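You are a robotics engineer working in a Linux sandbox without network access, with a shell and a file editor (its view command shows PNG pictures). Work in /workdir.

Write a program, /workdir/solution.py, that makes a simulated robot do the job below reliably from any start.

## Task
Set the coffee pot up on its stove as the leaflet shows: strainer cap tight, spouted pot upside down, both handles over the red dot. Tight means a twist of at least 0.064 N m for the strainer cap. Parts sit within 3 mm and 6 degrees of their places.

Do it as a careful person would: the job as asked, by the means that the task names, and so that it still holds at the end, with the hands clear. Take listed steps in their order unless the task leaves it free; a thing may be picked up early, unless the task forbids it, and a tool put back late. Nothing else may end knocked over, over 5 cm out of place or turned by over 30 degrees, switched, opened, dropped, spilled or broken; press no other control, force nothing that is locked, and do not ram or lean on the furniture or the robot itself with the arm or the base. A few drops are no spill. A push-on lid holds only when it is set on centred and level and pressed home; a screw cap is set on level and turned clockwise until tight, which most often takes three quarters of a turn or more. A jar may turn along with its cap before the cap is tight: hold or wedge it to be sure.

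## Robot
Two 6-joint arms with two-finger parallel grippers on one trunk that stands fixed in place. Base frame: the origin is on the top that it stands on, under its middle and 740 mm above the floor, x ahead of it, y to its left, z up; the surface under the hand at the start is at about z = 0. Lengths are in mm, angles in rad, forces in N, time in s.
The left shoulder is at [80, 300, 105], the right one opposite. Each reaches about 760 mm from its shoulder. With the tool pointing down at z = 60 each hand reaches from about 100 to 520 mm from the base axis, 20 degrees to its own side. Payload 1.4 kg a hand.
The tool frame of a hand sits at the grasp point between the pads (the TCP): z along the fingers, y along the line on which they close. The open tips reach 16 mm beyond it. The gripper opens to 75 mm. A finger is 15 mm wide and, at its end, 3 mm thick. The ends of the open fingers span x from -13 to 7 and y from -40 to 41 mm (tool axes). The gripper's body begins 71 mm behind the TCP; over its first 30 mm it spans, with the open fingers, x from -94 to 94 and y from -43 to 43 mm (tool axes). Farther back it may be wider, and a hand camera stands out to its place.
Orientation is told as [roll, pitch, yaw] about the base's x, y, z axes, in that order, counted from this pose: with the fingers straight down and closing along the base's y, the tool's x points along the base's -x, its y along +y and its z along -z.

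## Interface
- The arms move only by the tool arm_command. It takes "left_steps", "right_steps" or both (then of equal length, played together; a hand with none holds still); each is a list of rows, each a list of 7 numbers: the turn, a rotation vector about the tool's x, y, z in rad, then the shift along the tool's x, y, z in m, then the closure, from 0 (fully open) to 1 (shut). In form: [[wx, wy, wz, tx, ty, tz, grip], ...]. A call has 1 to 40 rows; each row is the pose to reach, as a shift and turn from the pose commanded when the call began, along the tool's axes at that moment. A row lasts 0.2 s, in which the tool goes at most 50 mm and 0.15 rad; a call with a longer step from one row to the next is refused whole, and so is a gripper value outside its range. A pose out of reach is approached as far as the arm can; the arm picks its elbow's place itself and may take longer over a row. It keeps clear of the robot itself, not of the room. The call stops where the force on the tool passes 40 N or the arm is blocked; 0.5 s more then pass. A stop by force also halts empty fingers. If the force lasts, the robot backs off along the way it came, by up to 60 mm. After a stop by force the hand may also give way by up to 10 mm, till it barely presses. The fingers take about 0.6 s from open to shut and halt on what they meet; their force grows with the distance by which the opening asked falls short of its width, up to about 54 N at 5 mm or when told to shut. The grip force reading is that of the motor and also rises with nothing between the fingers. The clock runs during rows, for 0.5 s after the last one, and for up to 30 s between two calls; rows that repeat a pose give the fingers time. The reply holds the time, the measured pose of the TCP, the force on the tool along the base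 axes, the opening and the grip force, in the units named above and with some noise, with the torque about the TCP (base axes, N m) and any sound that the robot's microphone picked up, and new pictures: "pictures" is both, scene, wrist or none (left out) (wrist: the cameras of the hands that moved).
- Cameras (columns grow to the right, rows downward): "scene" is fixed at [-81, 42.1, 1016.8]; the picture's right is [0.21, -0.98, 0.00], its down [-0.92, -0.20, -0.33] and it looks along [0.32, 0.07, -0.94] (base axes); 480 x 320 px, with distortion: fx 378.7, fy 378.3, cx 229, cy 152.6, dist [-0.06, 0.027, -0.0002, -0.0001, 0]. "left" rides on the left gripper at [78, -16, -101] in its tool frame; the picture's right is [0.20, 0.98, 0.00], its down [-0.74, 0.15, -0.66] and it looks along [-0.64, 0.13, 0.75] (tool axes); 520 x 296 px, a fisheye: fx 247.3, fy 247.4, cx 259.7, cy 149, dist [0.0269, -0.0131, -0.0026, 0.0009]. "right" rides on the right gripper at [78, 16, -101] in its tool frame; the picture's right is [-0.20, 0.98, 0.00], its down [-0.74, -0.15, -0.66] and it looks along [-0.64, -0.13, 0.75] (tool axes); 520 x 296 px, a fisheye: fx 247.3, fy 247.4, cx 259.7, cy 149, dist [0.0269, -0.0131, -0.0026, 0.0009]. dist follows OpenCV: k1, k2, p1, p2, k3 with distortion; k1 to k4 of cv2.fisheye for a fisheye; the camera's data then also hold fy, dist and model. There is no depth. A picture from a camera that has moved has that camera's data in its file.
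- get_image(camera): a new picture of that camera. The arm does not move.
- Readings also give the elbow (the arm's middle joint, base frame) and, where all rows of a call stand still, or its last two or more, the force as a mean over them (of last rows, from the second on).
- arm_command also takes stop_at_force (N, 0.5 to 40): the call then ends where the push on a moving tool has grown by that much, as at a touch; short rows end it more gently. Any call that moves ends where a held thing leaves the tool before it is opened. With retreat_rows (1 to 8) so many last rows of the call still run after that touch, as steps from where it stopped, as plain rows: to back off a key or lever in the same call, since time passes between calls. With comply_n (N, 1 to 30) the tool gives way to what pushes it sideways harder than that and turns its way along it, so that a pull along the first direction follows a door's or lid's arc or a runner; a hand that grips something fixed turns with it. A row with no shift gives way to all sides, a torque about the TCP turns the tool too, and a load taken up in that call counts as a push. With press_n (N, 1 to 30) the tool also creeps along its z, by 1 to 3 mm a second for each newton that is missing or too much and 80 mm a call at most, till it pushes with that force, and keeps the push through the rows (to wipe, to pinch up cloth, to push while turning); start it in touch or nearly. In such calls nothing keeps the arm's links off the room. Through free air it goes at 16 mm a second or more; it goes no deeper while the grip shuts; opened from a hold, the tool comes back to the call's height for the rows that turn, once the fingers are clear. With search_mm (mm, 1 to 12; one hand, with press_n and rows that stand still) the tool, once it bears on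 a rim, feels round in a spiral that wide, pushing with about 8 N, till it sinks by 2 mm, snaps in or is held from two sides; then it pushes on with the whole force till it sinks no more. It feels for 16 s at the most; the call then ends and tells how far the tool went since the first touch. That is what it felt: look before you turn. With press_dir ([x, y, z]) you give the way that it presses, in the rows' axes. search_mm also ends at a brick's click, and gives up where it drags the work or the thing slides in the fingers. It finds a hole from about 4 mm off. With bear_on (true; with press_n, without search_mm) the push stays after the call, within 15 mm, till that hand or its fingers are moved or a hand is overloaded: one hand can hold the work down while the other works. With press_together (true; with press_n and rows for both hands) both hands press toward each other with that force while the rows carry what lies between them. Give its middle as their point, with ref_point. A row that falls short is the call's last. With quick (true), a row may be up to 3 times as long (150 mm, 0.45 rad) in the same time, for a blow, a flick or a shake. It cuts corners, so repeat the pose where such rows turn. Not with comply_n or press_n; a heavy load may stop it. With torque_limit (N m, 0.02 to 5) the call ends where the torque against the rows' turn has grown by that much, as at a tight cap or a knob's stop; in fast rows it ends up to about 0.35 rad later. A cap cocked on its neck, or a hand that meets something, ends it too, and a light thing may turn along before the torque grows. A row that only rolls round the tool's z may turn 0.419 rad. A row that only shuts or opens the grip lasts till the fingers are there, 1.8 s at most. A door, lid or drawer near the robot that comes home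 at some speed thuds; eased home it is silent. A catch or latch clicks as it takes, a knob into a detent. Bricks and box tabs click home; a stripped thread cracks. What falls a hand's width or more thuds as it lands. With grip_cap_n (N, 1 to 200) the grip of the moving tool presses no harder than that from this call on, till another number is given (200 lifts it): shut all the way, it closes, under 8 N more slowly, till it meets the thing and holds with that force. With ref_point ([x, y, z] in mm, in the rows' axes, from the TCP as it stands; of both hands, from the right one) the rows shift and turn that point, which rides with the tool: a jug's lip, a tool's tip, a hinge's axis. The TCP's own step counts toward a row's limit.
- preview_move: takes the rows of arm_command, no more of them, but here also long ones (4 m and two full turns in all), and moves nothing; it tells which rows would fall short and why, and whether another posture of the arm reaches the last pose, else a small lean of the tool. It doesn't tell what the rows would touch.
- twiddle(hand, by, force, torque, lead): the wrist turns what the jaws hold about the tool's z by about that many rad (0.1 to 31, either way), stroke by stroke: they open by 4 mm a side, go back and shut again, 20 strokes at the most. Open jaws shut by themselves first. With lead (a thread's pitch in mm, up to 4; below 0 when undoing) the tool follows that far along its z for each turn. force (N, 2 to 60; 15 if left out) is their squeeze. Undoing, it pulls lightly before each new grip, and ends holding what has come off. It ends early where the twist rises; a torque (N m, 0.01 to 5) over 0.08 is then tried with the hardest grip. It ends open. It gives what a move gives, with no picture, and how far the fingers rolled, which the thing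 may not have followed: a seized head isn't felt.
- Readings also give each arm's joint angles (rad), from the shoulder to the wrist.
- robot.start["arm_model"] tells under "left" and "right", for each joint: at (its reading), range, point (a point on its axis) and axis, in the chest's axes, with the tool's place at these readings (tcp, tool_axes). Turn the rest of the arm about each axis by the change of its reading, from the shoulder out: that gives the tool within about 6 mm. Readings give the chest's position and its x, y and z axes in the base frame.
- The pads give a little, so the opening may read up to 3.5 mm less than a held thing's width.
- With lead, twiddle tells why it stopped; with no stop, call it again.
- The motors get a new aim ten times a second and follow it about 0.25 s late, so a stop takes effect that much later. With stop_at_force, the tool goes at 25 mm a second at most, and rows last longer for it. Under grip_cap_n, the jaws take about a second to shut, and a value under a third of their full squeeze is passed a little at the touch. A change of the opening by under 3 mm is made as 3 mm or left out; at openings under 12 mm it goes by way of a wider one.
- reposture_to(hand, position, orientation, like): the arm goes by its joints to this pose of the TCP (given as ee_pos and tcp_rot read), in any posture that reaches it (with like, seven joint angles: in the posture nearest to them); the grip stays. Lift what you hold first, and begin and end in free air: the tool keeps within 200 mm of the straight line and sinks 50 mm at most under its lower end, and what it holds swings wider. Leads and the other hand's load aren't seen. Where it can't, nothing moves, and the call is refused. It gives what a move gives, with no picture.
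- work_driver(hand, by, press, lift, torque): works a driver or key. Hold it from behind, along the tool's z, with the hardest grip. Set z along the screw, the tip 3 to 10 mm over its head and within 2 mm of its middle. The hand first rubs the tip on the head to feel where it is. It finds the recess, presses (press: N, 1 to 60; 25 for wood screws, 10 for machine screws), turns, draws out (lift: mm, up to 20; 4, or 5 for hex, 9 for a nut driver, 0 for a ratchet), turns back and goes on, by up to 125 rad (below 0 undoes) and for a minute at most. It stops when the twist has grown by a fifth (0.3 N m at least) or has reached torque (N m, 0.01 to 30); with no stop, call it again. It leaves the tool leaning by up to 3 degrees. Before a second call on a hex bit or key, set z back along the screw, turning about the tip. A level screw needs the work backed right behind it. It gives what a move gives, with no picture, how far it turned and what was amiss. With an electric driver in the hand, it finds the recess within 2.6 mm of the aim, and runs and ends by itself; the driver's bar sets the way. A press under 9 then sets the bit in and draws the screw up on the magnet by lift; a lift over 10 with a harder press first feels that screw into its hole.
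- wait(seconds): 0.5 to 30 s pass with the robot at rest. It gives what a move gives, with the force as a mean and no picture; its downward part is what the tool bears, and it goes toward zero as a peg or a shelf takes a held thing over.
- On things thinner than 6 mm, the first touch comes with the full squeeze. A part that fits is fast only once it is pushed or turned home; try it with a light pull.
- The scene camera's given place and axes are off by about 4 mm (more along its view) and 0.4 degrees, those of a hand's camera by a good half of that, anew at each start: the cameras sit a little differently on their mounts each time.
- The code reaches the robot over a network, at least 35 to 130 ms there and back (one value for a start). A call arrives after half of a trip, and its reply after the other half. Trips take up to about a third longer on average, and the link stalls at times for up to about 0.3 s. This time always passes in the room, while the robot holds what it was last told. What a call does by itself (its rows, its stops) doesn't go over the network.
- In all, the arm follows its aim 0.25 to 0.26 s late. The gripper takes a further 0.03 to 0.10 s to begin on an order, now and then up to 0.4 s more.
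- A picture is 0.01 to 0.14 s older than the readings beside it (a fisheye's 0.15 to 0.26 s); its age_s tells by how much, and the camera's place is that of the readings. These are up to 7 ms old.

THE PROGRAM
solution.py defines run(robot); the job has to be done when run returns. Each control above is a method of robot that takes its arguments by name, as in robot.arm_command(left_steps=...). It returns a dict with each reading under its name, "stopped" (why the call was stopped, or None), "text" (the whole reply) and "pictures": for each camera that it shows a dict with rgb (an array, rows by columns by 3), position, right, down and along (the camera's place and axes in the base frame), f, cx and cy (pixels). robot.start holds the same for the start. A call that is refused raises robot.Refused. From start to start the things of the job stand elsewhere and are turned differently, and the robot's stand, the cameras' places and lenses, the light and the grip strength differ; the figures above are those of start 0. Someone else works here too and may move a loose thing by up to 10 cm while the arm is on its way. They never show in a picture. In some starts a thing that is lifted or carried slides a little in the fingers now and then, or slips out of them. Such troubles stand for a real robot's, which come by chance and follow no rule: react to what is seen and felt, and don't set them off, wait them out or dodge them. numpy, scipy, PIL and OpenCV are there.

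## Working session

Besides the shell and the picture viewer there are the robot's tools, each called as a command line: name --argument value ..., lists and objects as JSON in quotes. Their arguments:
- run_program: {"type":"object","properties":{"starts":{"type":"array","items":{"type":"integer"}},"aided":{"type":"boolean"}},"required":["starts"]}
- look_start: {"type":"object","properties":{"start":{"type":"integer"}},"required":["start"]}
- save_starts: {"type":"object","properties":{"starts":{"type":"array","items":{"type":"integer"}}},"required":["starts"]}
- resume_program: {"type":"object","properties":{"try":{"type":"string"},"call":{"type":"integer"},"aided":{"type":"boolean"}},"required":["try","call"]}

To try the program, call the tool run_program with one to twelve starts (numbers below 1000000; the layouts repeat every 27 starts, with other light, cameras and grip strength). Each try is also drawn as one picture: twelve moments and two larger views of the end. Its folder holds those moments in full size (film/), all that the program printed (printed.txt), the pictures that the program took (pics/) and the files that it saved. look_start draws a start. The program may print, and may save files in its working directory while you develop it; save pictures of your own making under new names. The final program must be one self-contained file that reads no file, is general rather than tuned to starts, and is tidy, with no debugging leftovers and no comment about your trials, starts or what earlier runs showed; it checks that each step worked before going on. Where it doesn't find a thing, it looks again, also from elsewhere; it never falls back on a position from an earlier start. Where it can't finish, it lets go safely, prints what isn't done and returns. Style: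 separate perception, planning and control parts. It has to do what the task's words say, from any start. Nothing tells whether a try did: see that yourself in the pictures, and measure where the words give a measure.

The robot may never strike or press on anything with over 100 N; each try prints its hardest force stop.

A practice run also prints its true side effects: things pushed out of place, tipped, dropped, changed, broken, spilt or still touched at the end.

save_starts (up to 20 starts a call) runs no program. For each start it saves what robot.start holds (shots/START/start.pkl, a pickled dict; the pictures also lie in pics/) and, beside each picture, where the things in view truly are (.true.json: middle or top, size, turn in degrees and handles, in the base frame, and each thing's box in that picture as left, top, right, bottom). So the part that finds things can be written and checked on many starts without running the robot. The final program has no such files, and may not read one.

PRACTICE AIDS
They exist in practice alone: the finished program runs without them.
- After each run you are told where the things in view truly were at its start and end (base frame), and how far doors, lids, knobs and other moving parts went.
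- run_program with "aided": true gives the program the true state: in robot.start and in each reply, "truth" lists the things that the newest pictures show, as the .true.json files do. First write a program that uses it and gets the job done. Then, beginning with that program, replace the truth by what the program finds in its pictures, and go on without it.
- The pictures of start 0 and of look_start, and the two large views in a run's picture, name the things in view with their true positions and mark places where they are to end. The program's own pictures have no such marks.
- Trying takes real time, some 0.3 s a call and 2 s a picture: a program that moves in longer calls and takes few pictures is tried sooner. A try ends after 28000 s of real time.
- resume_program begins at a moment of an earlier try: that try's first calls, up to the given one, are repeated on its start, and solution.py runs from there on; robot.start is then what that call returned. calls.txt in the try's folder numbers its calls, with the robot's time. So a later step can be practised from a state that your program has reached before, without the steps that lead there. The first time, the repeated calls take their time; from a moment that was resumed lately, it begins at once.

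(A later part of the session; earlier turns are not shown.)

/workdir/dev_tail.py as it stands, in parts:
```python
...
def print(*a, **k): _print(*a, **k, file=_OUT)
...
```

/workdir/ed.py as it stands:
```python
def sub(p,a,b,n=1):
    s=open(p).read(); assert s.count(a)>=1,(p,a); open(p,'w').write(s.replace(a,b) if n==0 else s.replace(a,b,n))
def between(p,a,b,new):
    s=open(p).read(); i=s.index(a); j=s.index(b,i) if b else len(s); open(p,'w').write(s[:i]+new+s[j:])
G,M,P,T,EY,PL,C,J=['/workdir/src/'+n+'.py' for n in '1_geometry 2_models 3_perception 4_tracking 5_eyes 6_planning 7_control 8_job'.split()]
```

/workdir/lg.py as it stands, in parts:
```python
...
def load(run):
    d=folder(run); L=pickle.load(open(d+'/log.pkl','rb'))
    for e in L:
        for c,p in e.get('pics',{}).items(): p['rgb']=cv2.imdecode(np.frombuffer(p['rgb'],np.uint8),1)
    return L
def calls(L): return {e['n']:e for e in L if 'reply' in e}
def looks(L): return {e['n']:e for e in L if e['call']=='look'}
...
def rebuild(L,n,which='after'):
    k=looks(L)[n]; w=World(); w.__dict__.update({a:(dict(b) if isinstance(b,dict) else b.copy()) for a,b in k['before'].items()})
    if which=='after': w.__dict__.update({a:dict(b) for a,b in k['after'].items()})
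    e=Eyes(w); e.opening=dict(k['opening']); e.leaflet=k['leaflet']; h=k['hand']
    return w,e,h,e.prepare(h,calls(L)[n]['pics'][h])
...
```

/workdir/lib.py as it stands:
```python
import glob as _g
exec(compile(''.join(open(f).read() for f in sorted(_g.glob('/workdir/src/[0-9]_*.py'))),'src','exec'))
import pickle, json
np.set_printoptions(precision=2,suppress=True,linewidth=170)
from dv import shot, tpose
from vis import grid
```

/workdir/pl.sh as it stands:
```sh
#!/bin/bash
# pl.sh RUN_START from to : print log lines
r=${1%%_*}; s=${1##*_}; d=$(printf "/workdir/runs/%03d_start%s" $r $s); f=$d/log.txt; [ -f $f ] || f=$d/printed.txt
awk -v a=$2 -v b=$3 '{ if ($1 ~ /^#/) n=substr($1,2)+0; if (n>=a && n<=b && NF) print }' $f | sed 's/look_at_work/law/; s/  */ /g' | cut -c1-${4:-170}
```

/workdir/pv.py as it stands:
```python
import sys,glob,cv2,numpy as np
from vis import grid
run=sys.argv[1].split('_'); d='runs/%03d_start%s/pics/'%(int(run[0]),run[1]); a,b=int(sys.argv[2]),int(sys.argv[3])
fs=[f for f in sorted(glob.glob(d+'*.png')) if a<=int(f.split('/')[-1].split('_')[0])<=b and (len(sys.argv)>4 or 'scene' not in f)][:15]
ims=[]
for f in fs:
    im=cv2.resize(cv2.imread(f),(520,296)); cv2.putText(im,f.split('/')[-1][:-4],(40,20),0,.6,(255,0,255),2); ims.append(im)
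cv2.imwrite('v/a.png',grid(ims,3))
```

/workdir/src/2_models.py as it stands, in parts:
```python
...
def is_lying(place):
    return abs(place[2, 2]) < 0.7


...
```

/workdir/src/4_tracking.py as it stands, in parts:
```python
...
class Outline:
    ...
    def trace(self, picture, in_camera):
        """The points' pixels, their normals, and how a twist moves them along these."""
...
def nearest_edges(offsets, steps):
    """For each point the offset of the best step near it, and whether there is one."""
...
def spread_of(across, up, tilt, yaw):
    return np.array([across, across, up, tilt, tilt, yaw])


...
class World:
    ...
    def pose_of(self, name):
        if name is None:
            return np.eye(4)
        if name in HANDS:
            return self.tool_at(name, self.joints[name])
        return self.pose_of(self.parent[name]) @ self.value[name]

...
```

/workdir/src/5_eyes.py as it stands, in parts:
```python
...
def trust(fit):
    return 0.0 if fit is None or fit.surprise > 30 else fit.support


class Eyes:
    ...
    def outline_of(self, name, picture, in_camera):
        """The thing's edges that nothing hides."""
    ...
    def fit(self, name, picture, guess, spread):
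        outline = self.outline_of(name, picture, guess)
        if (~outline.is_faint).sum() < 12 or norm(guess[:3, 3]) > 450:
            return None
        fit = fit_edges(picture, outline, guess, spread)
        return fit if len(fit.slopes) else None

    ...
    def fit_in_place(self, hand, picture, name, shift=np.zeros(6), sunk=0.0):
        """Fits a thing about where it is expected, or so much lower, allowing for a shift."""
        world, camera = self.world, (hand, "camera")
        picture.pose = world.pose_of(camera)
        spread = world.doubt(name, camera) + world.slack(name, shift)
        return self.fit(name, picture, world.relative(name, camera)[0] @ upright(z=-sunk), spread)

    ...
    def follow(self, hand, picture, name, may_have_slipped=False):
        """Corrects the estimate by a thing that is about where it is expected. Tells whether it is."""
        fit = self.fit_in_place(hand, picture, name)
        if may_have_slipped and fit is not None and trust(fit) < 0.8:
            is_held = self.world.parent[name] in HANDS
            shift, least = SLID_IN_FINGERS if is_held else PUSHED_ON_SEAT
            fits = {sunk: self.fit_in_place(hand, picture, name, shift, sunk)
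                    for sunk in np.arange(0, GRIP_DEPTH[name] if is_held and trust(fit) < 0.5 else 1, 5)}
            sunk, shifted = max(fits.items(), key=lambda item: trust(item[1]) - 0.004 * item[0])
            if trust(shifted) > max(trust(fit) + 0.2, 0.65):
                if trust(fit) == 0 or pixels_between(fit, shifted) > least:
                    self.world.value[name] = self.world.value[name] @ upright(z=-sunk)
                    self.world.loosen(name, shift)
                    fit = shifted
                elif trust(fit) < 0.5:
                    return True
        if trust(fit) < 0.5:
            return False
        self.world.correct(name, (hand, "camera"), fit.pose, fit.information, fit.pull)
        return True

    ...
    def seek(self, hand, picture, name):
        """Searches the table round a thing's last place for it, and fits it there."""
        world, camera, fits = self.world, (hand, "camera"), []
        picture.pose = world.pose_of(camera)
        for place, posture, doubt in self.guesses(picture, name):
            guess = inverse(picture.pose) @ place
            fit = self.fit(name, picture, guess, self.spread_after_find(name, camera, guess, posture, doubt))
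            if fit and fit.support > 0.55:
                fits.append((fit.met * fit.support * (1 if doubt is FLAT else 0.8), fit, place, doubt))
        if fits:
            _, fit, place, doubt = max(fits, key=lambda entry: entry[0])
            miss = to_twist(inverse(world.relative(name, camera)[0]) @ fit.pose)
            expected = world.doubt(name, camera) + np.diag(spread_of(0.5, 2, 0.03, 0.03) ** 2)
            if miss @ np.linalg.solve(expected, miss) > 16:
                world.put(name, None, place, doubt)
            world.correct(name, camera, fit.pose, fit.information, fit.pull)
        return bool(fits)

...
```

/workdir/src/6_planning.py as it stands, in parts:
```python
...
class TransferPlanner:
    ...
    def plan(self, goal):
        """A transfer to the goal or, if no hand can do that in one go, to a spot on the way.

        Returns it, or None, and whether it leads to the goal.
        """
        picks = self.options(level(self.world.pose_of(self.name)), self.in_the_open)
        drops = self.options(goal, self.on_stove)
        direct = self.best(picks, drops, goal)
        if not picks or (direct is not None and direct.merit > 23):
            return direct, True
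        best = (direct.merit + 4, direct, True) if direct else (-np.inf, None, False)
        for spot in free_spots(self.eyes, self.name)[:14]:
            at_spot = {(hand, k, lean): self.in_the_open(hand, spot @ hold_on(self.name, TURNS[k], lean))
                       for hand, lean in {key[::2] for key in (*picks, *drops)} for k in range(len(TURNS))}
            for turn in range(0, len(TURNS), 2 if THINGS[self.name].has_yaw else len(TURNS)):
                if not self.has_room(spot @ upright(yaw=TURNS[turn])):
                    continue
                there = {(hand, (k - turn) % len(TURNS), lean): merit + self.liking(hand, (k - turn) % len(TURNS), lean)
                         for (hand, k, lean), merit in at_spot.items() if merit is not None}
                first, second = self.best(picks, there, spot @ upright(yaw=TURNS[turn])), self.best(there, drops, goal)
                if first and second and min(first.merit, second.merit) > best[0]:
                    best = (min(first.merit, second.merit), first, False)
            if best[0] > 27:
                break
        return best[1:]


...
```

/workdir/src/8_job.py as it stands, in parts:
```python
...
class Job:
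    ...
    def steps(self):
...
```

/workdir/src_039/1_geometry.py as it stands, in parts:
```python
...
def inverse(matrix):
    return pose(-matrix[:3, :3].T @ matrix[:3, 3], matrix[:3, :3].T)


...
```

```bash
cd /workdir && python3 - <<'E'
from ed import *
sub(PL,'''                if first and second and min(first.merit, second.merit) > best[0]:
                    best = (min(first.merit, second.merit), first, False)''','''                merit = min(first.merit + 8, second.merit) if first and second else -np.inf
                if merit > best[0]:
                    best = (merit, first, False)''')
sub(PL,'''        Returns it, or None, and whether it leads to the goal.
''','''        On the way there a poor hold matters less. Returns the transfer, or None, and whether it leads to the goal.
''')
E
./pl.sh 39_57 53 108 140 | cut -c1-150; python3 lg.py 39_57 60,61,62,63,66,67,71,72,73,74,75,79 1
```

```text
#53 STOP/SOUND stopped in row 6 (left hand): the held thing left the tool; the commanded pose is now the measured one [] hover<put_on<bring
#53 TROUBLE ('the left arm was stopped: stopped in row 6 (left hand): the held thing left the tool; the commanded pose is now the measured o
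Setback: the left arm was stopped: stopped in row 6 (left hand): the held thing left the tool; the commanded pose is now the measured one
#59 sightings l boiler | boi 0.23/84/10 boi 0.52/88/11 boi 0.36/87/2 boi 0.43/87/1 boi 0.83/46/25 boi 0.73/44/19 boi 0.51/74/18 boi 0.35/77/
#60 sightings l boiler | boi 0.23/88/15 boi 0.41/88/6 boi 0.19/26/1 boi 0.11/27/1 boi 0.67/24/1 boi 0.67/24/0 boi 0.39/88/2 boi 0.46/88/2 bo
#60 checkpoint every part upright
#63 check r boiler | boi 0.46/78/11 boi 0.18/88/5 boi 0.38/88/8 boi 0.28/88/2 boi 0.39/88/8 boi 0.14/42/12 boi 0.19/42/8 boi 0.03/46/2 boi 0
#63 TROUBLE ('the boiler is not where it was',) __init__<expect<check<reach_for<take<stand_aside
Setback: the boiler is not where it was
#67 sightings l boiler | boi 0.29/88/9 boi 0.53/88/21 boi 0.18/38/2 boi 0.18/38/1 boi 0.36/33/4 boi 0.31/32/6 boi 0.34/83/0 boi 0.45/83/3 bo
#68 sightings l boiler | boi 0.23/88/16 boi 0.44/88/16 boi 0.15/26/2 boi 0.16/31/1 boi 0.34/35/5 boi 0.32/38/1 boi 0.39/88/2 boi 0.46/88/2 b
#68 checkpoint every part upright
#71 check r boiler | boi 0.67/79/8 bas 0.84/92/4 
#72 check r boiler | boi 0.79/79/3 bas 0.80/92/1 
#73 check r boiler | boi 0.49/65/6 boi 0.37/19/1 boi 0.58/19/0 boi 0.12/55/1 boi 0.24/46/2 boi 0.17/64/18 boi 0.36/64/8 boi 0.03/38/1 boi 0.
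#73 TROUBLE ('the boiler has been moved',) check<reach_for<take<stand_aside<right_toppled<work
Setback: the boiler has been moved
#74 checkpoint every part upright
#75 check r boiler | boi 0.13/88/2 boi 0.23/88/15 boi 0.24/84/9 boi 0.35/84/8 boi 0.05/40/3 boi 0.16/44/2 boi 0.22/56/11 boi 0.38/56/6 boi 0
#75 TROUBLE ('the boiler is not where it was',) __init__<expect<check<reach_for<take<stand_aside
Setback: the boiler is not where it was
#78 sightings l boiler | boi 0.22/67/4 boi 0.36/67/5 boi 0.05/40/1 boi 0.07/43/2 boi 0.44/78/3 boi 0.45/83/4 boi 0.08/26/2 boi 0.05/37/1 boi
#79 sightings l boiler | boi 0.16/88/5 boi 0.26/81/13 boi 0.28/62/2 boi 0.31/62/3 boi 0.24/29/9 boi 0.32/31/5 boi 0.27/58/6 boi 0.23/65/4 bo
#80 sightings l boiler | boi 0.04/23/0 boi 0.04/23/0 boi 0.43/57/8 boi 0.53/58/9 boi 0.45/66/6 boi 0.58/67/5 boi 0.02/49/1 boi 0.04/49/5 boi
#82 sightings r boiler | boi 0.32/88/4 boi 0.46/88/10 boi 0.56/32/8 boi 0.55/33/8 boi 0.29/45/4 boi 0.39/46/3 boi 0.31/88/2 boi 0.38/88/5 bo
#82 checkpoint every part upright
#83 check r boiler | boi 0.53/78/5 bas 0.84/92/1 
#84 check r boiler | boi 0.76/79/2 bas 0.79/92/0 
#85 check r boiler | boi 0.55/67/4 
#87 grip r boiler | boi 0.59/68/1 boi 0.59/68/0 
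#88 lift r boiler | boi 0.63/67/0 boi 0.65/67/0 bas 0.64/44/1 
#88 checkpoint boiler held right lean -1.00 merit 23
#90 put_down r boiler | boi 0.40/75/18 boi 0.84/75/9 boi 0.84/73/17 boi 0.83/71/32 boi 0.42/70/6 boi 0.37/70/4 boi 0.39/68/3 
#100 sightings l boiler | boi 1.00/88/2 boi 1.00/88/2 boi 0.96/28/3 boi 1.00/28/2 boi 0.32/88/3 boi 1.00/88/29 boi 0.12/77/5 boi 0.30/77/20 
#101 sightings l boiler | boi 0.99/83/1 boi 0.99/83/1 boi 0.48/25/0 boi 0.45/22/1 boi 0.31/88/4 boi 0.54/87/15 boi 0.28/78/6 boi 0.14/78/6 b
#101 checkpoint the boiler on the posts
#102 check l boiler | boi 0.97/81/3 sto 1.00/83/1 
#103 check l boiler | boi 0.98/84/4 sto 1.00/71/0 
#104 check l boiler | boi 0.92/79/1 sto 1.00/54/0 
#106 grip l boiler | boi 0.88/59/0 sto 0.98/54/0 
#107 lift l boiler | boi 0.81/59/0 sto 1.00/59/0 
#107 checkpoint boiler held left lean 0.00 merit 36
60 
61 
62 
63 
66 
67 
71 
72 
73 
74 
75 
79 Traceback (most recent call last):
  File "/workdir/lg.py", line 39, in <module>
    cv2.imwrite('v/a.png',grid([draw(L,n,sc) for n in ns],3 if sc<=1 else 2))
                                ~~~~^^^^^^^^
  File "/workdir/lg.py", line 23, in draw
    c=calls(L)[n]; im=cv2.resize(list(c['pics'].values())[0]['rgb'][...,::-1],None,fx=scale,fy=scale,interpolation=cv2.INTER_CUBIC).copy()
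                                      ~^^^^^^^^
KeyError: 'pics'
```

View /workdir/v/a.png

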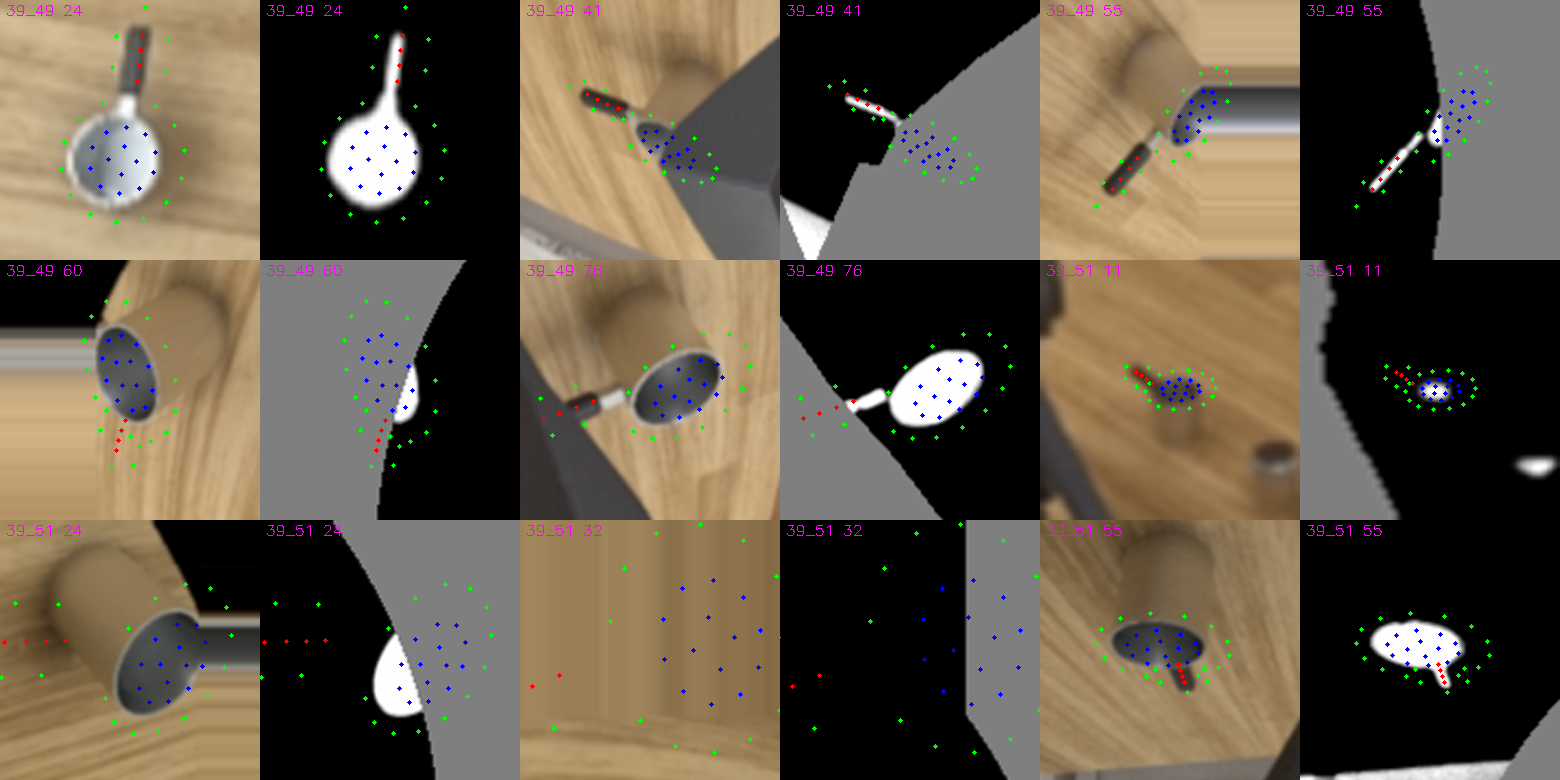

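```bash
cd /workdir && python3 lg.py 39_57 60,63,71,72,73,85 1.5 t | cut -c1-330
```

```text
60 {'stove': [367.0, 228.0, 0.0, 67.0, -119.0, 0.0], 'burner': [367.0, 227.0, 16.0, 40.0, -95.0, 0.0], 'boiler': [178.0, 163.0, -20.0, 62.0, -104.0, 90.0], 'basket': [196.0, 342.0, 0.0, 68.0, -144.0, 0.0], 'pot': [269.0, -176.0, 0.0, 60.0, -119.0, 0.0], 'cap': [346.0, 411.0, 0.0, 13.0, 28.0, 0.0]}
63 {'stove': [367.0, 228.0, 0.0, 67.0, -119.0, 0.0], 'burner': [367.0, 227.0, 16.0, 40.0, -95.0, 0.0], 'boiler': [178.0, 163.0, -20.0, 62.0, -104.0, 90.0], 'basket': [196.0, 342.0, 0.0, 68.0, -144.0, 0.0], 'pot': [269.0, -176.0, 0.0, 60.0, -119.0, 0.0], 'cap': [346.0, 411.0, 0.0, 13.0, 28.0, 0.0]}
71 {'stove': [367.0, 228.0, 0.0, 67.0, -119.0, 0.0], 'burner': [367.0, 227.0, 16.0, 40.0, -95.0, 0.0], 'boiler': [178.0, 163.0, -20.0, 62.0, -104.0, 90.0], 'basket': [196.0, 342.0, 0.0, 68.0, -144.0, 0.0], 'pot': [269.0, -176.0, 0.0, 60.0, -119.0, 0.0], 'cap': [346.0, 411.0, 0.0, 13.0, 28.0, 0.0]}
72 {'stove': [367.0, 228.0, 0.0, 67.0, -119.0, 0.0], 'burner': [367.0, 227.0, 16.0, 40.0, -95.0, 0.0], 'boiler': [178.0, 163.0, -20.0, 62.0, -104.0, 90.0], 'basket': [196.0, 342.0, 0.0, 68.0, -144.0, 0.0], 'pot': [269.0, -176.0, 0.0, 60.0, -119.0, 0.0], 'cap': [346.0, 411.0, 0.0, 13.0, 28.0, 0.0]}
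73 {'stove': [367.0, 228.0, 0.0, 67.0, -119.0, 0.0], 'burner': [367.0, 227.0, 16.0, 40.0, -95.0, 0.0], 'boiler': [178.0, 163.0, -20.0, 62.0, -104.0, 90.0], 'basket': [196.0, 342.0, 0.0, 68.0, -144.0, 0.0], 'pot': [269.0, -176.0, 0.0, 60.0, -119.0, 0.0], 'cap': [346.0, 411.0, 0.0, 13.0, 28.0, 0.0]}
85 {'stove': [367.0, 228.0, 0.0, 67.0, -119.0, 0.0], 'burner': [367.0, 227.0, 16.0, 40.0, -95.0, 0.0], 'boiler': [178.0, 163.0, -20.0, 62.0, -104.0, 90.0], 'basket': [196.0, 342.0, 0.0, 68.0, -144.0, 0.0], 'pot': [269.0, -176.0, 0.0, 60.0, -119.0, 0.0], 'cap': [346.0, 411.0, 0.0, 13.0, 28.0, 0.0]}
```

View /workdir/v/a.png

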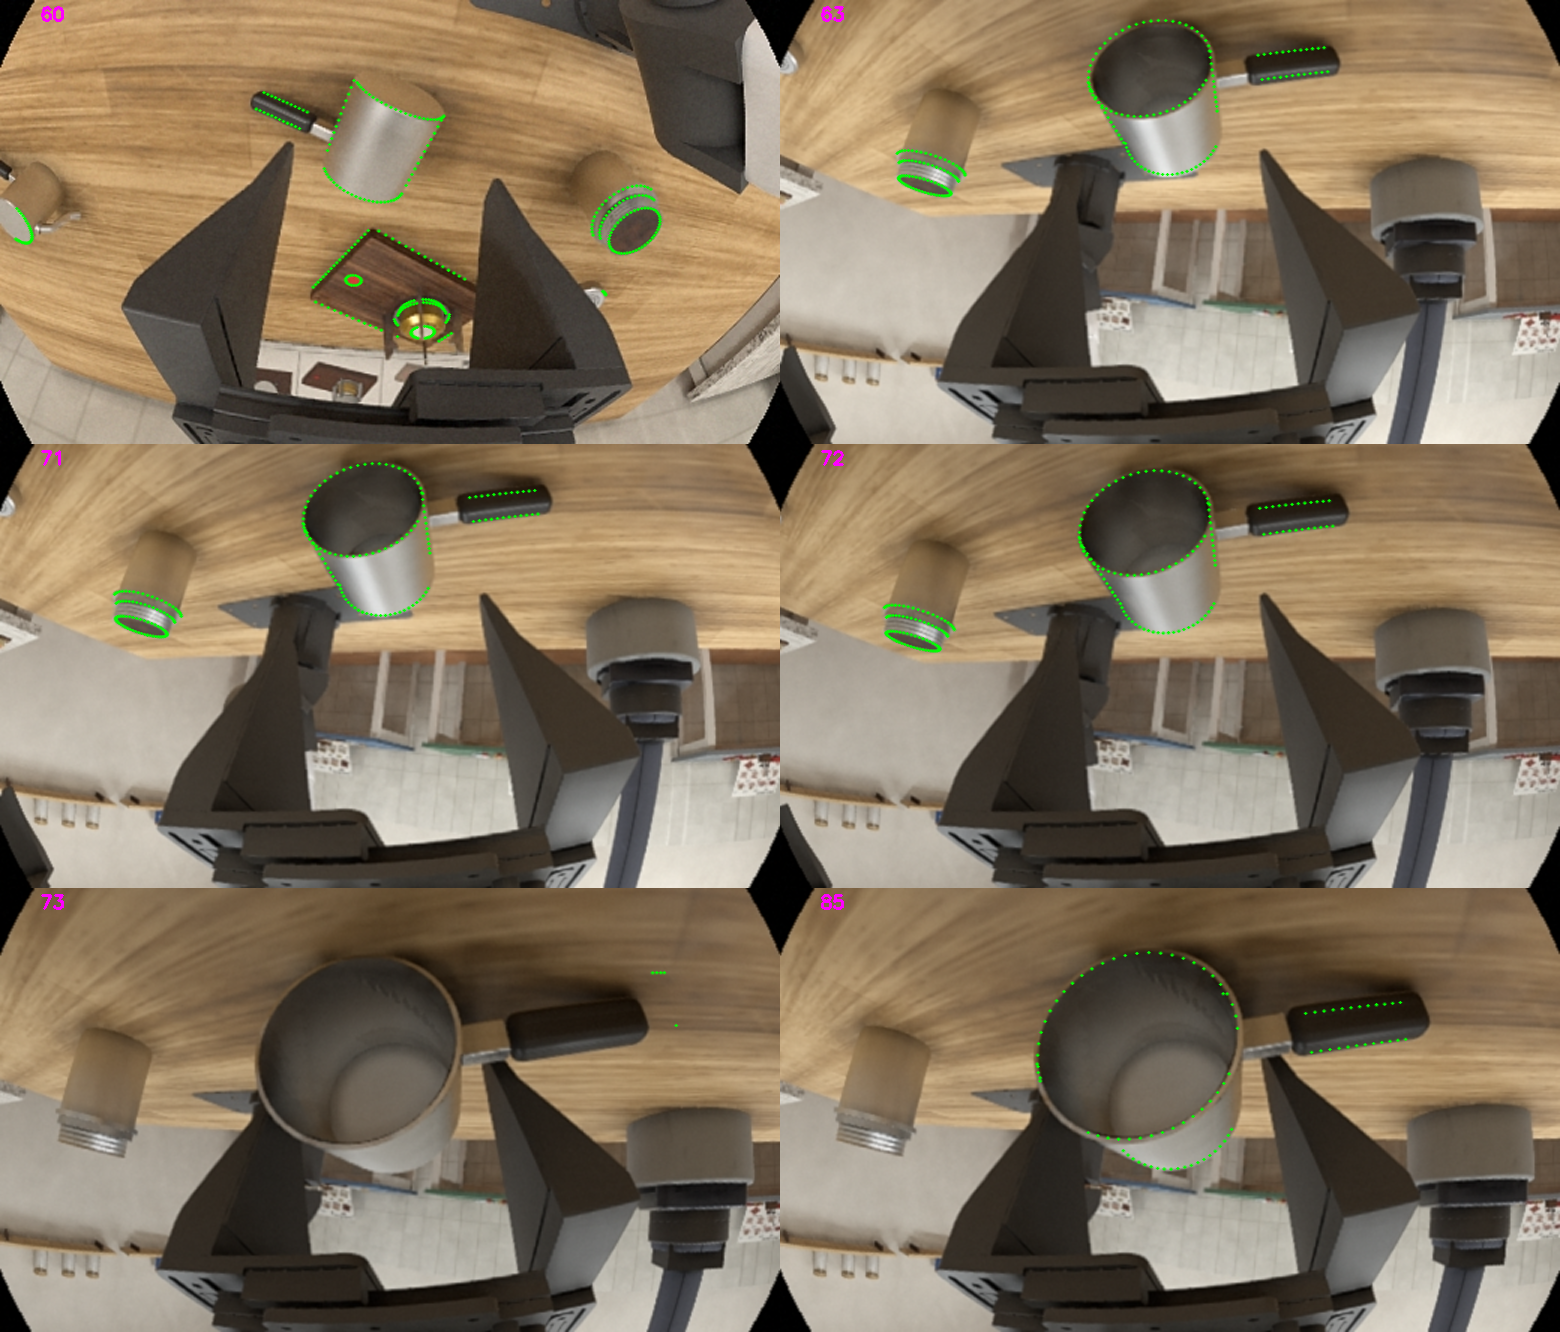

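```bash
cd /workdir && cat t_fall.py; cat fall.py | head -40; ls -d runs/036* runs/038*
```

```text
from fall import *
import time
ims=[]
for run,L,n,name,t in views(sys.argv[1] if len(sys.argv)>1 else '036_*'):
    w,e,h,p=rebuild(L,n); e.fallen={name}; c=np.array(t['centre'])
    w.put(name,None,upright(c[0]+20,c[1]-20),on_table(40,1))
    res=[]; f0=Eyes.fit
    def spy(s,nm,pic,g,sp):
        f=f0(s,nm,pic,g,sp)
        if f: P=pic.pose@f.pose; res.append((f.support*f.met,len(f.slopes),P,sp))
        return f
    Eyes.fit=spy; t0=time.time(); ok=e.seek(h,p,name); Eyes.fit=f0
    P=w.pose_of(name); off={'boiler':30,'pot':14.5}.get(name,0)
    got=carry(P,(off,0,THINGS[name].height/2))
    same=[r[0] for r in res if r[2][:3,2]@P[:3,2]>0.9]; other=[r[0] for r in res if r[2][:3,2]@P[:3,2]<0.5]
    print(run,n,name,'true tilt',t['tilt'],ok,'err',(got-c).round(0),'tilt %.0f'%np.degrees(tilt_of(P)),'axis %.0f'%np.degrees(atan2(P[1,2],P[0,2])),'best %.2f other %.2f'%(max(same,default=0),max(other,default=0)),'fits',len(res),'%.1fs'%(time.time()-t0))
    im=cv2.resize(calls(L)[n]['pics'][h]['rgb'][...,::-1],None,fx=2,fy=2,interpolation=cv2.INTER_CUBIC).copy()
    p.pose=w.pose_of((h,'camera')); g=w.relative(name,(h,'camera'))[0]; o=e.outline_of(name,p,g)
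    for u in p.pixels(carry(g,o.points)): cv2.circle(im,tuple(int(x) for x in ((u+.5)*2-.5)*8),8,(0,255,0) if ok else (0,0,255),-1,cv2.LINE_AA,3)
    u=(p.project(c[None])[0]*2).astype(int); x0,y0=np.clip(u[0]-130,0,780),np.clip(u[1]-110,0,372)
    im=im[y0:y0+220,x0:x0+260].copy(); cv2.putText(im,f'{run} {n}',(5,15),0,.5,(255,0,255),1); ims.append(im)
cv2.imwrite('v/a.png',grid(ims,7))
from lg import *
def views(pattern='036_*'):
    for d in sorted(glob.glob('runs/'+pattern)):
        run='%d_%s'%(int(d[5:8]),d.split('start')[1]); L=load(run)
        for e in L:
            if e['call']=='fallen view':
                t=[t for t in calls(L)[e['n']]['reply']['truth'] if e['name'] in t['name']]
                yield run,L,e['n'],e['name'],(t[0] if t else e['truth'])
runs/036_start0
runs/036_start10
runs/036_start11
runs/036_start12
runs/036_start13
runs/036_start2
runs/036_start3
runs/036_start4
runs/036_start5
runs/036_start6
runs/036_start7
runs/036_start9
runs/038_start30
runs/038_start40
runs/038_start42
runs/038_start43
runs/038_start44
runs/038_start45
runs/038_start46
runs/038_start47
```

```bash
cd /workdir && cat > t_ly.py <<'E'
from lg import *
L=load('39_57'); C=calls(L)
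for n,which in ((59,'after'),(60,'after'),(63,'before'),(67,'after'),(71,'after'),(72,'after'),(73,'before'),(82,'after'),(83,'after'),(84,'after'),(85,'after'),(87,'after'),(88,'after'),(90,'before')):
    w,ey,h,p=rebuild(L,n,which)
    if which=='after': w.covariance=looks(L)[n]['before']['covariance']*0.05
    f=ey.fit_in_place(h,p,'boiler',spread_of(0.7,0.7,0.01,0.01))
    o=ey.outline_of('boiler',p,f.pose); px,nr,sl=o.trace(p,f.pose); m,found=nearest_edges(*o.steps(p,px,nr,3))
    eye=inverse(f.pose)[:3,3]
    print(n,'eye',eye.round(0),'sup %.2f h%d'%(f.support,f.has_handle),' '.join('g%d %d/%d(%+.1f)'%(g,(abs(m[o.groups==g])<0.8).sum(),(o.groups==g).sum(),np.median(m[o.groups==g][found[o.groups==g]]) if found[o.groups==g].any() else 9) for g in np.unique(o.groups)))
E
python3 t_ly.py
```

```text
59 eye [-100. -190.  -60.] sup 0.81 h0 g0 17/26(+0.2) g1 22/22(+0.0) g3 0/12(+9.0) g4 6/12(-0.0) g5 12/12(+0.5) g6 9/12(+0.6)
60 eye [ -12. -207.  -68.] sup 0.90 h0 g0 21/26(+0.2) g1 26/26(+0.2) g3 10/12(+0.0) g4 0/12(-0.6) g5 0/12(+1.0) g6 2/12(+1.4)
63 eye [  18. -118.  182.] sup 0.70 h0 g0 6/26(+1.0) g1 21/26(-0.7) g2 21/27(-0.3) g3 5/12(+0.8) g4 2/12(-0.4) g5 0/12(+9.0) g6 12/12(+0.3)
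67 eye [-124. -180.  -37.] sup 0.87 h0 g0 19/26(+0.3) g1 26/26(-0.1) g3 0/12(+9.0) g4 6/12(+0.0) g5 12/12(+0.3) g6 3/12(-0.8)
71 eye [  21. -120.  183.] sup 0.82 h0 g0 2/26(+1.2) g1 26/26(-0.6) g2 26/27(-0.4) g3 4/12(+1.0) g4 2/12(-0.5) g5 0/12(+9.0) g6 11/12(+0.4)
72 eye [  20. -105.  176.] sup 0.90 h0 g0 13/25(+0.4) g1 24/26(-0.5) g2 28/28(-0.2) g3 1/12(+1.3) g4 3/12(-0.1) g5 0/12(+9.0) g6 10/12(+0.5)
73 eye [ 21. -47. 144.] sup 0.56 h0 g0 4/20(+0.5) g1 7/18(-0.2) g2 25/27(-0.0) g4 0/1(+2.5) g5 0/12(+9.0) g6 9/12(+0.5)
82 eye [  84. -207.  -45.] sup 0.84 h0 g0 18/26(+0.1) g1 24/24(+0.2) g3 11/12(+0.2) g4 0/10(+9.0) g5 4/12(+1.0) g6 3/12(+0.9)
83 eye [  19. -118.  183.] sup 0.79 h0 g0 7/26(+0.7) g1 25/26(-0.6) g2 23/27(-0.4) g3 6/12(+0.7) g4 2/12(-0.3) g5 0/12(+9.0) g6 12/12(+0.4)
84 eye [  21. -105.  176.] sup 0.93 h0 g0 14/25(+0.3) g1 25/26(-0.5) g2 28/28(-0.2) g3 2/12(+1.4) g4 3/12(-0.2) g5 0/12(+9.0) g6 10/12(+0.5)
85 eye [ 20. -48. 143.] sup 0.58 h0 g0 3/20(+0.9) g1 9/18(-0.2) g2 25/27(+0.1) g4 0/1(+2.4) g5 0/12(+9.0) g6 8/12(+0.4)
87 eye [ 20. -48. 143.] sup 0.61 h0 g0 4/20(+0.6) g1 10/18(-0.2) g2 26/29(+0.0) g3 0/1(+1.6) g4 0/1(+2.5) g5 0/12(+9.0) g6 8/12(+0.4)
88 eye [ 20. -49. 143.] sup 0.65 h0 g0 3/20(+0.5) g1 8/19(-0.2) g2 28/29(+0.1) g3 0/1(+2.1) g4 0/1(+2.1) g5 0/12(+9.0) g6 9/12(+0.4)
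90 eye [ 19. -45. 141.] sup 0.81 h0 g0 47/52(+0.5) g1 13/14(+0.1) g2 0/12(+1.3) g3 12/12(+0.3)
```

```bash
cd /workdir && python3 - <<'E'
from ed import *
sub(EY,'''        if trust(fit) < 0.5:
            return False
        self.world.correct''','''        if trust(fit) < (0.38 if is_lying(self.world.pose_of(name)) else 0.5):
            return False
        self.world.correct''')
sub(EY,'if fit and fit.support > 0.55:','if fit and fit.support > 0.55 and fit.met >= 18:')
E
cat runs/038_start40/log.txt | cut -c1-200 | sed -n '28,90p'; cat runs/038_start40/calls.txt | sed -n '50,75p' | cut -c1-160
```

```text
#44 check l basket | bas 0.72/86/1 sto 0.88/137/1 bur 1.00/32/1 boi 1.00/21/0  
#45 check l basket | bas 0.69/86/8 sto 0.84/129/2 bur 0.89/28/1 boi 1.00/15/0  
#46 check l basket | bas 0.73/86/6 sto 0.81/124/4  
#48 grip l basket | bas 0.82/77/0 sto 0.81/124/1  
#51 STOP/SOUND None ['heard: thud'] 
#54 sightings l basket | sto 0.97/119/0 bur 1.00/32/0 NOT SEEN {'basket'} 
#55 sightings l basket | bas 0.07/48/1 bas 0.15/45/4 bas 0.05/85/1 bas 0.11/83/8 bas 0.04/48/4 bas 0.05/38/2 bas 0.00/74/0 bas 0.00/74/0 bas 0.00/52/0 bas 0.02/54/1 bas 0.03/38/1 bas 0.00/41/0 bas 0.1
#56 sightings l basket | bas 0.17/75/3 bas 0.17/77/1 bas 0.43/35/18 bas 0.31/32/5 bas 0.10/58/3 bas 0.10/50/21 bas 0.11/47/7 bas 0.11/47/7 bas 0.06/36/10 bas 0.05/40/3 bas 0.07/44/4 bas 0.09/44/2 bas 
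#58 sightings r basket | bas 0.23/84/8 bas 0.38/84/32 bas 0.40/88/23 bas 0.49/88/19 bas 0.10/90/21 bas 0.20/90/27 bas 0.36/42/22 bas 0.29/42/17 bas 0.34/88/29 bas 0.55/88/37 bas 0.36/88/14 bas 0.37/88
#59 sightings r basket | bas 0.21/81/4 bas 0.32/81/24 bas 0.18/85/17 bas 0.33/85/21 bas 0.46/90/15 bas 0.41/90/27 bas 0.08/65/4 bas 0.41/65/46 bas 0.20/89/3 bas 0.23/89/59 bas 0.38/88/22 bas 0.48/88/3
#59 checkpoint right
#61 check l basket | bas 0.91/69/6  
#62 check l basket | bas 0.79/68/0  
#63 check l basket | bas 0.95/20/4  
#65 grip l basket | bas 1.00/20/0  
#66 lift l basket | bas 1.00/20/0  
#66 checkpoint basket held left lean -0.74 merit 24
#67 STOP/SOUND stopped in row 6 (left hand): the held thing left the tool; the commanded pose is now the measured one [] put_down<stand_aside<right_toppled
#67 TROUBLE ('the left arm was stopped: stopped in row 6 (left hand): the held thing left the tool; the commanded pose is now the measured one',) play<follow<_follow<travel<put_down<stand_aside
#73 sightings l basket | bas 0.25/63/3 bas 0.63/63/8 bas 0.21/98/8 bas 0.44/98/18 bas 0.31/96/25 bas 0.21/96/24 bas 0.05/64/13 bas 0.23/70/19 bas 0.07/84/10 bas 0.10/94/14 bas 0.15/95/2 bas 0.11/95/5 
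#74 sightings l basket | bas 0.59/96/21 bas 0.61/96/12 bas 0.07/96/7 bas 0.06/96/5 bas 0.19/96/3 bas 0.16/96/7 bas 0.11/47/8 bas 0.09/47/2 bas 0.14/70/6 bas 0.30/70/14 bas 0.41/96/18 bas 0.45/96/19 ba
#74 checkpoint right
#75 check l basket | bas 0.62/96/3 boi 1.00/21/0  
#76 check l basket | bas 0.73/94/1  
#77 check l basket | bas 0.52/67/5  
#78 home_in l basket | bas 0.48/67/0 bas 0.38/24/2 bas 0.62/30/6 bas 0.33/28/4 bas 0.37/28/7 bas 0.16/64/6 bas 0.07/30/12 bas 0.23/79/6 bas 0.26/79/5 bas 0.36/47/10 bas 0.09/47/5 bas 0.35/44/3 bas 0.3
#81 home_in l basket | bas 0.12/78/2 bas 0.15/40/5 bas 0.56/41/12 bas 0.12/42/1 bas 0.50/43/16 bas 0.41/17/7 bas 0.00/17/0 bas 0.31/22/0 bas 0.59/17/16 bas 0.05/22/8 bas 0.37/31/12 bas 0.19/22/3 bas 0
#83 home_in l basket | sto 0.27/94/4 sto 0.27/94/4 pot 0.83/24/0 NOT SEEN {'basket'} 
#84 home_in l basket | sto 0.24/93/5 sto 0.24/93/5 pot 0.79/24/0 NOT SEEN {'basket'} 
#86 TROUBLE ('the fingers did not close on the basket',) grip<take<stand_aside<right_toppled<experiment<run
#92 sightings l basket | sto 0.22/97/10 sto 0.22/97/10 sto 1.00/73/5 NOT SEEN {'basket'} 
#93 sightings l basket | sto 0.96/91/1 bur 1.00/32/0 boi 1.00/68/0 NOT SEEN {'basket'} 
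#94 sightings l basket | bas 0.26/65/6 bas 0.43/68/8 bas 0.52/49/5 bas 0.38/49/5 bas 0.30/30/1 bas 0.32/29/0 bas 0.17/46/6 bas 0.14/44/3 bas 0.07/87/4 bas 0.07/87/7 bas 0.45/37/1 bas 0.53/39/4 bas 0.4
Traceback (most recent call last):
  File "solution.py", line 2749, in run
    try: (globals().get('experiment') or _run0)(_Robot(robot))
         ~~~~~~~~~~~~~~~~~~~~~~~~~~~~~~~~~~~~~~^^^^^^^^^^^^^^^
  File "solution.py", line 2787, in experiment
    job.free_hands(); job.survey.complete()
                      ~~~~~~~~~~~~~~~~~~~^^
  File "solution.py", line 2160, in complete
    self.confirm_finds()
    ~~~~~~~~~~~~~~~~~~^^
  File "solution.py", line 2150, in confirm_finds
    self.confirm(name)
    ~~~~~~~~~~~~^^^^^^
  File "solution.py", line 2126, in confirm
    for place in self.sightings(name):
                 ~~~~~~~~~~~~~~^^^^^^
  File "solution.py", line 2120, in sightings
    if self.crew.view(hand, name, turn, 35 if name == "stove" else 25):
       ~~~~~~~~~~~~~~^^^^^^^^^^^^^^^^^^^^^^^^^^^^^^^^^^^^^^^^^^^^^^^^^
  File "solution.py", line 2062, in view
    return self.face(hand, middle_of(name, self.world.pose_of(name)), margin, turn=turn) and self.sees(hand, name)
                                                                                             ~~~~~~~~~^^^^^^^^^^^^
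  File "solution.py", line 2058, in sees
    return bool(self.look(hand, name) & set(self.world.with_riders(name)))
                ~~~~~~~~~^^^^^^^^^^^^
  File "solution.py", line 2719, in _look
    r = _look0(s, hand, *first)
  File "solution.py", line 2045, in look
    self.last_picture = self.arms[hand].picture()
                        ~~~~~~~~~~~~~~~~~~~~~~~^^
50 161.7 s arm_command
51 163.3 s arm_command
52 166.0 s arm_command
53 166.2 s get_image
54 169.3 s arm_command
55 173.1 s arm_command
56 179.1 s arm_command
57 184.9 s arm_command
58 190.6 s arm_command
59 194.3 s arm_command
60 206.8 s arm_command
61 209.6 s arm_command
62 211.5 s arm_command
63 215.1 s arm_command
64 216.6 s arm_command
65 218.4 s arm_command
66 221.3 s arm_command
67 223.4 s arm_command
68 224.3 s reposture_to
69 225.1 s arm_command
70 226.9 s arm_command
71 229.8 s arm_command
72 229.9 s get_image
73 233.2 s arm_command
74 238.8 s arm_command
75 244.6 s arm_command
```

```bash
cd /workdir && tail -12 runs/038_start40/log.txt | cut -c1-200; python3 pv.py 38_40 73 95
```

```text
    return self.eyes.prepare(self.hand, pictures[self.hand])
           ~~~~~~~~~~~~~~~~~^^^^^^^^^^^^^^^^^^^^^^^^^^^^^^^^
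  File "solution.py", line 1039, in prepare
    self.world.move_joints(camera, joints_for(camera, picture.pose @ inverse(CAMERA_IN_TOOL[camera])))
    ~~~~~~~~~~~~~~~~~~~~~~^^^^^^^^^^^^^^^^^^^^^^^^^^^^^^^^^^^^^^^^^^^^^^^^^^^^^^^^^^^^^^^^^^^^^^^^^^^^
  File "solution.py", line 957, in move_joints
    kept = np.exp(-np.abs(q - self.joints[hand]) / 0.15)
                          ~~^~~~~~~~~~~~~~~~~~~
TypeError: unsupported operand type(s) for -: 'NoneType' and 'float'

FINAL bur 131.7/0/y-0/t0 boi 334.7/0/y89/t0 bas 253.0/-16/y0/t111 cap 298.4/0/y-0/t0 pot 263.6/0/y-30/t0 calls 96
END ['every part upright']
```

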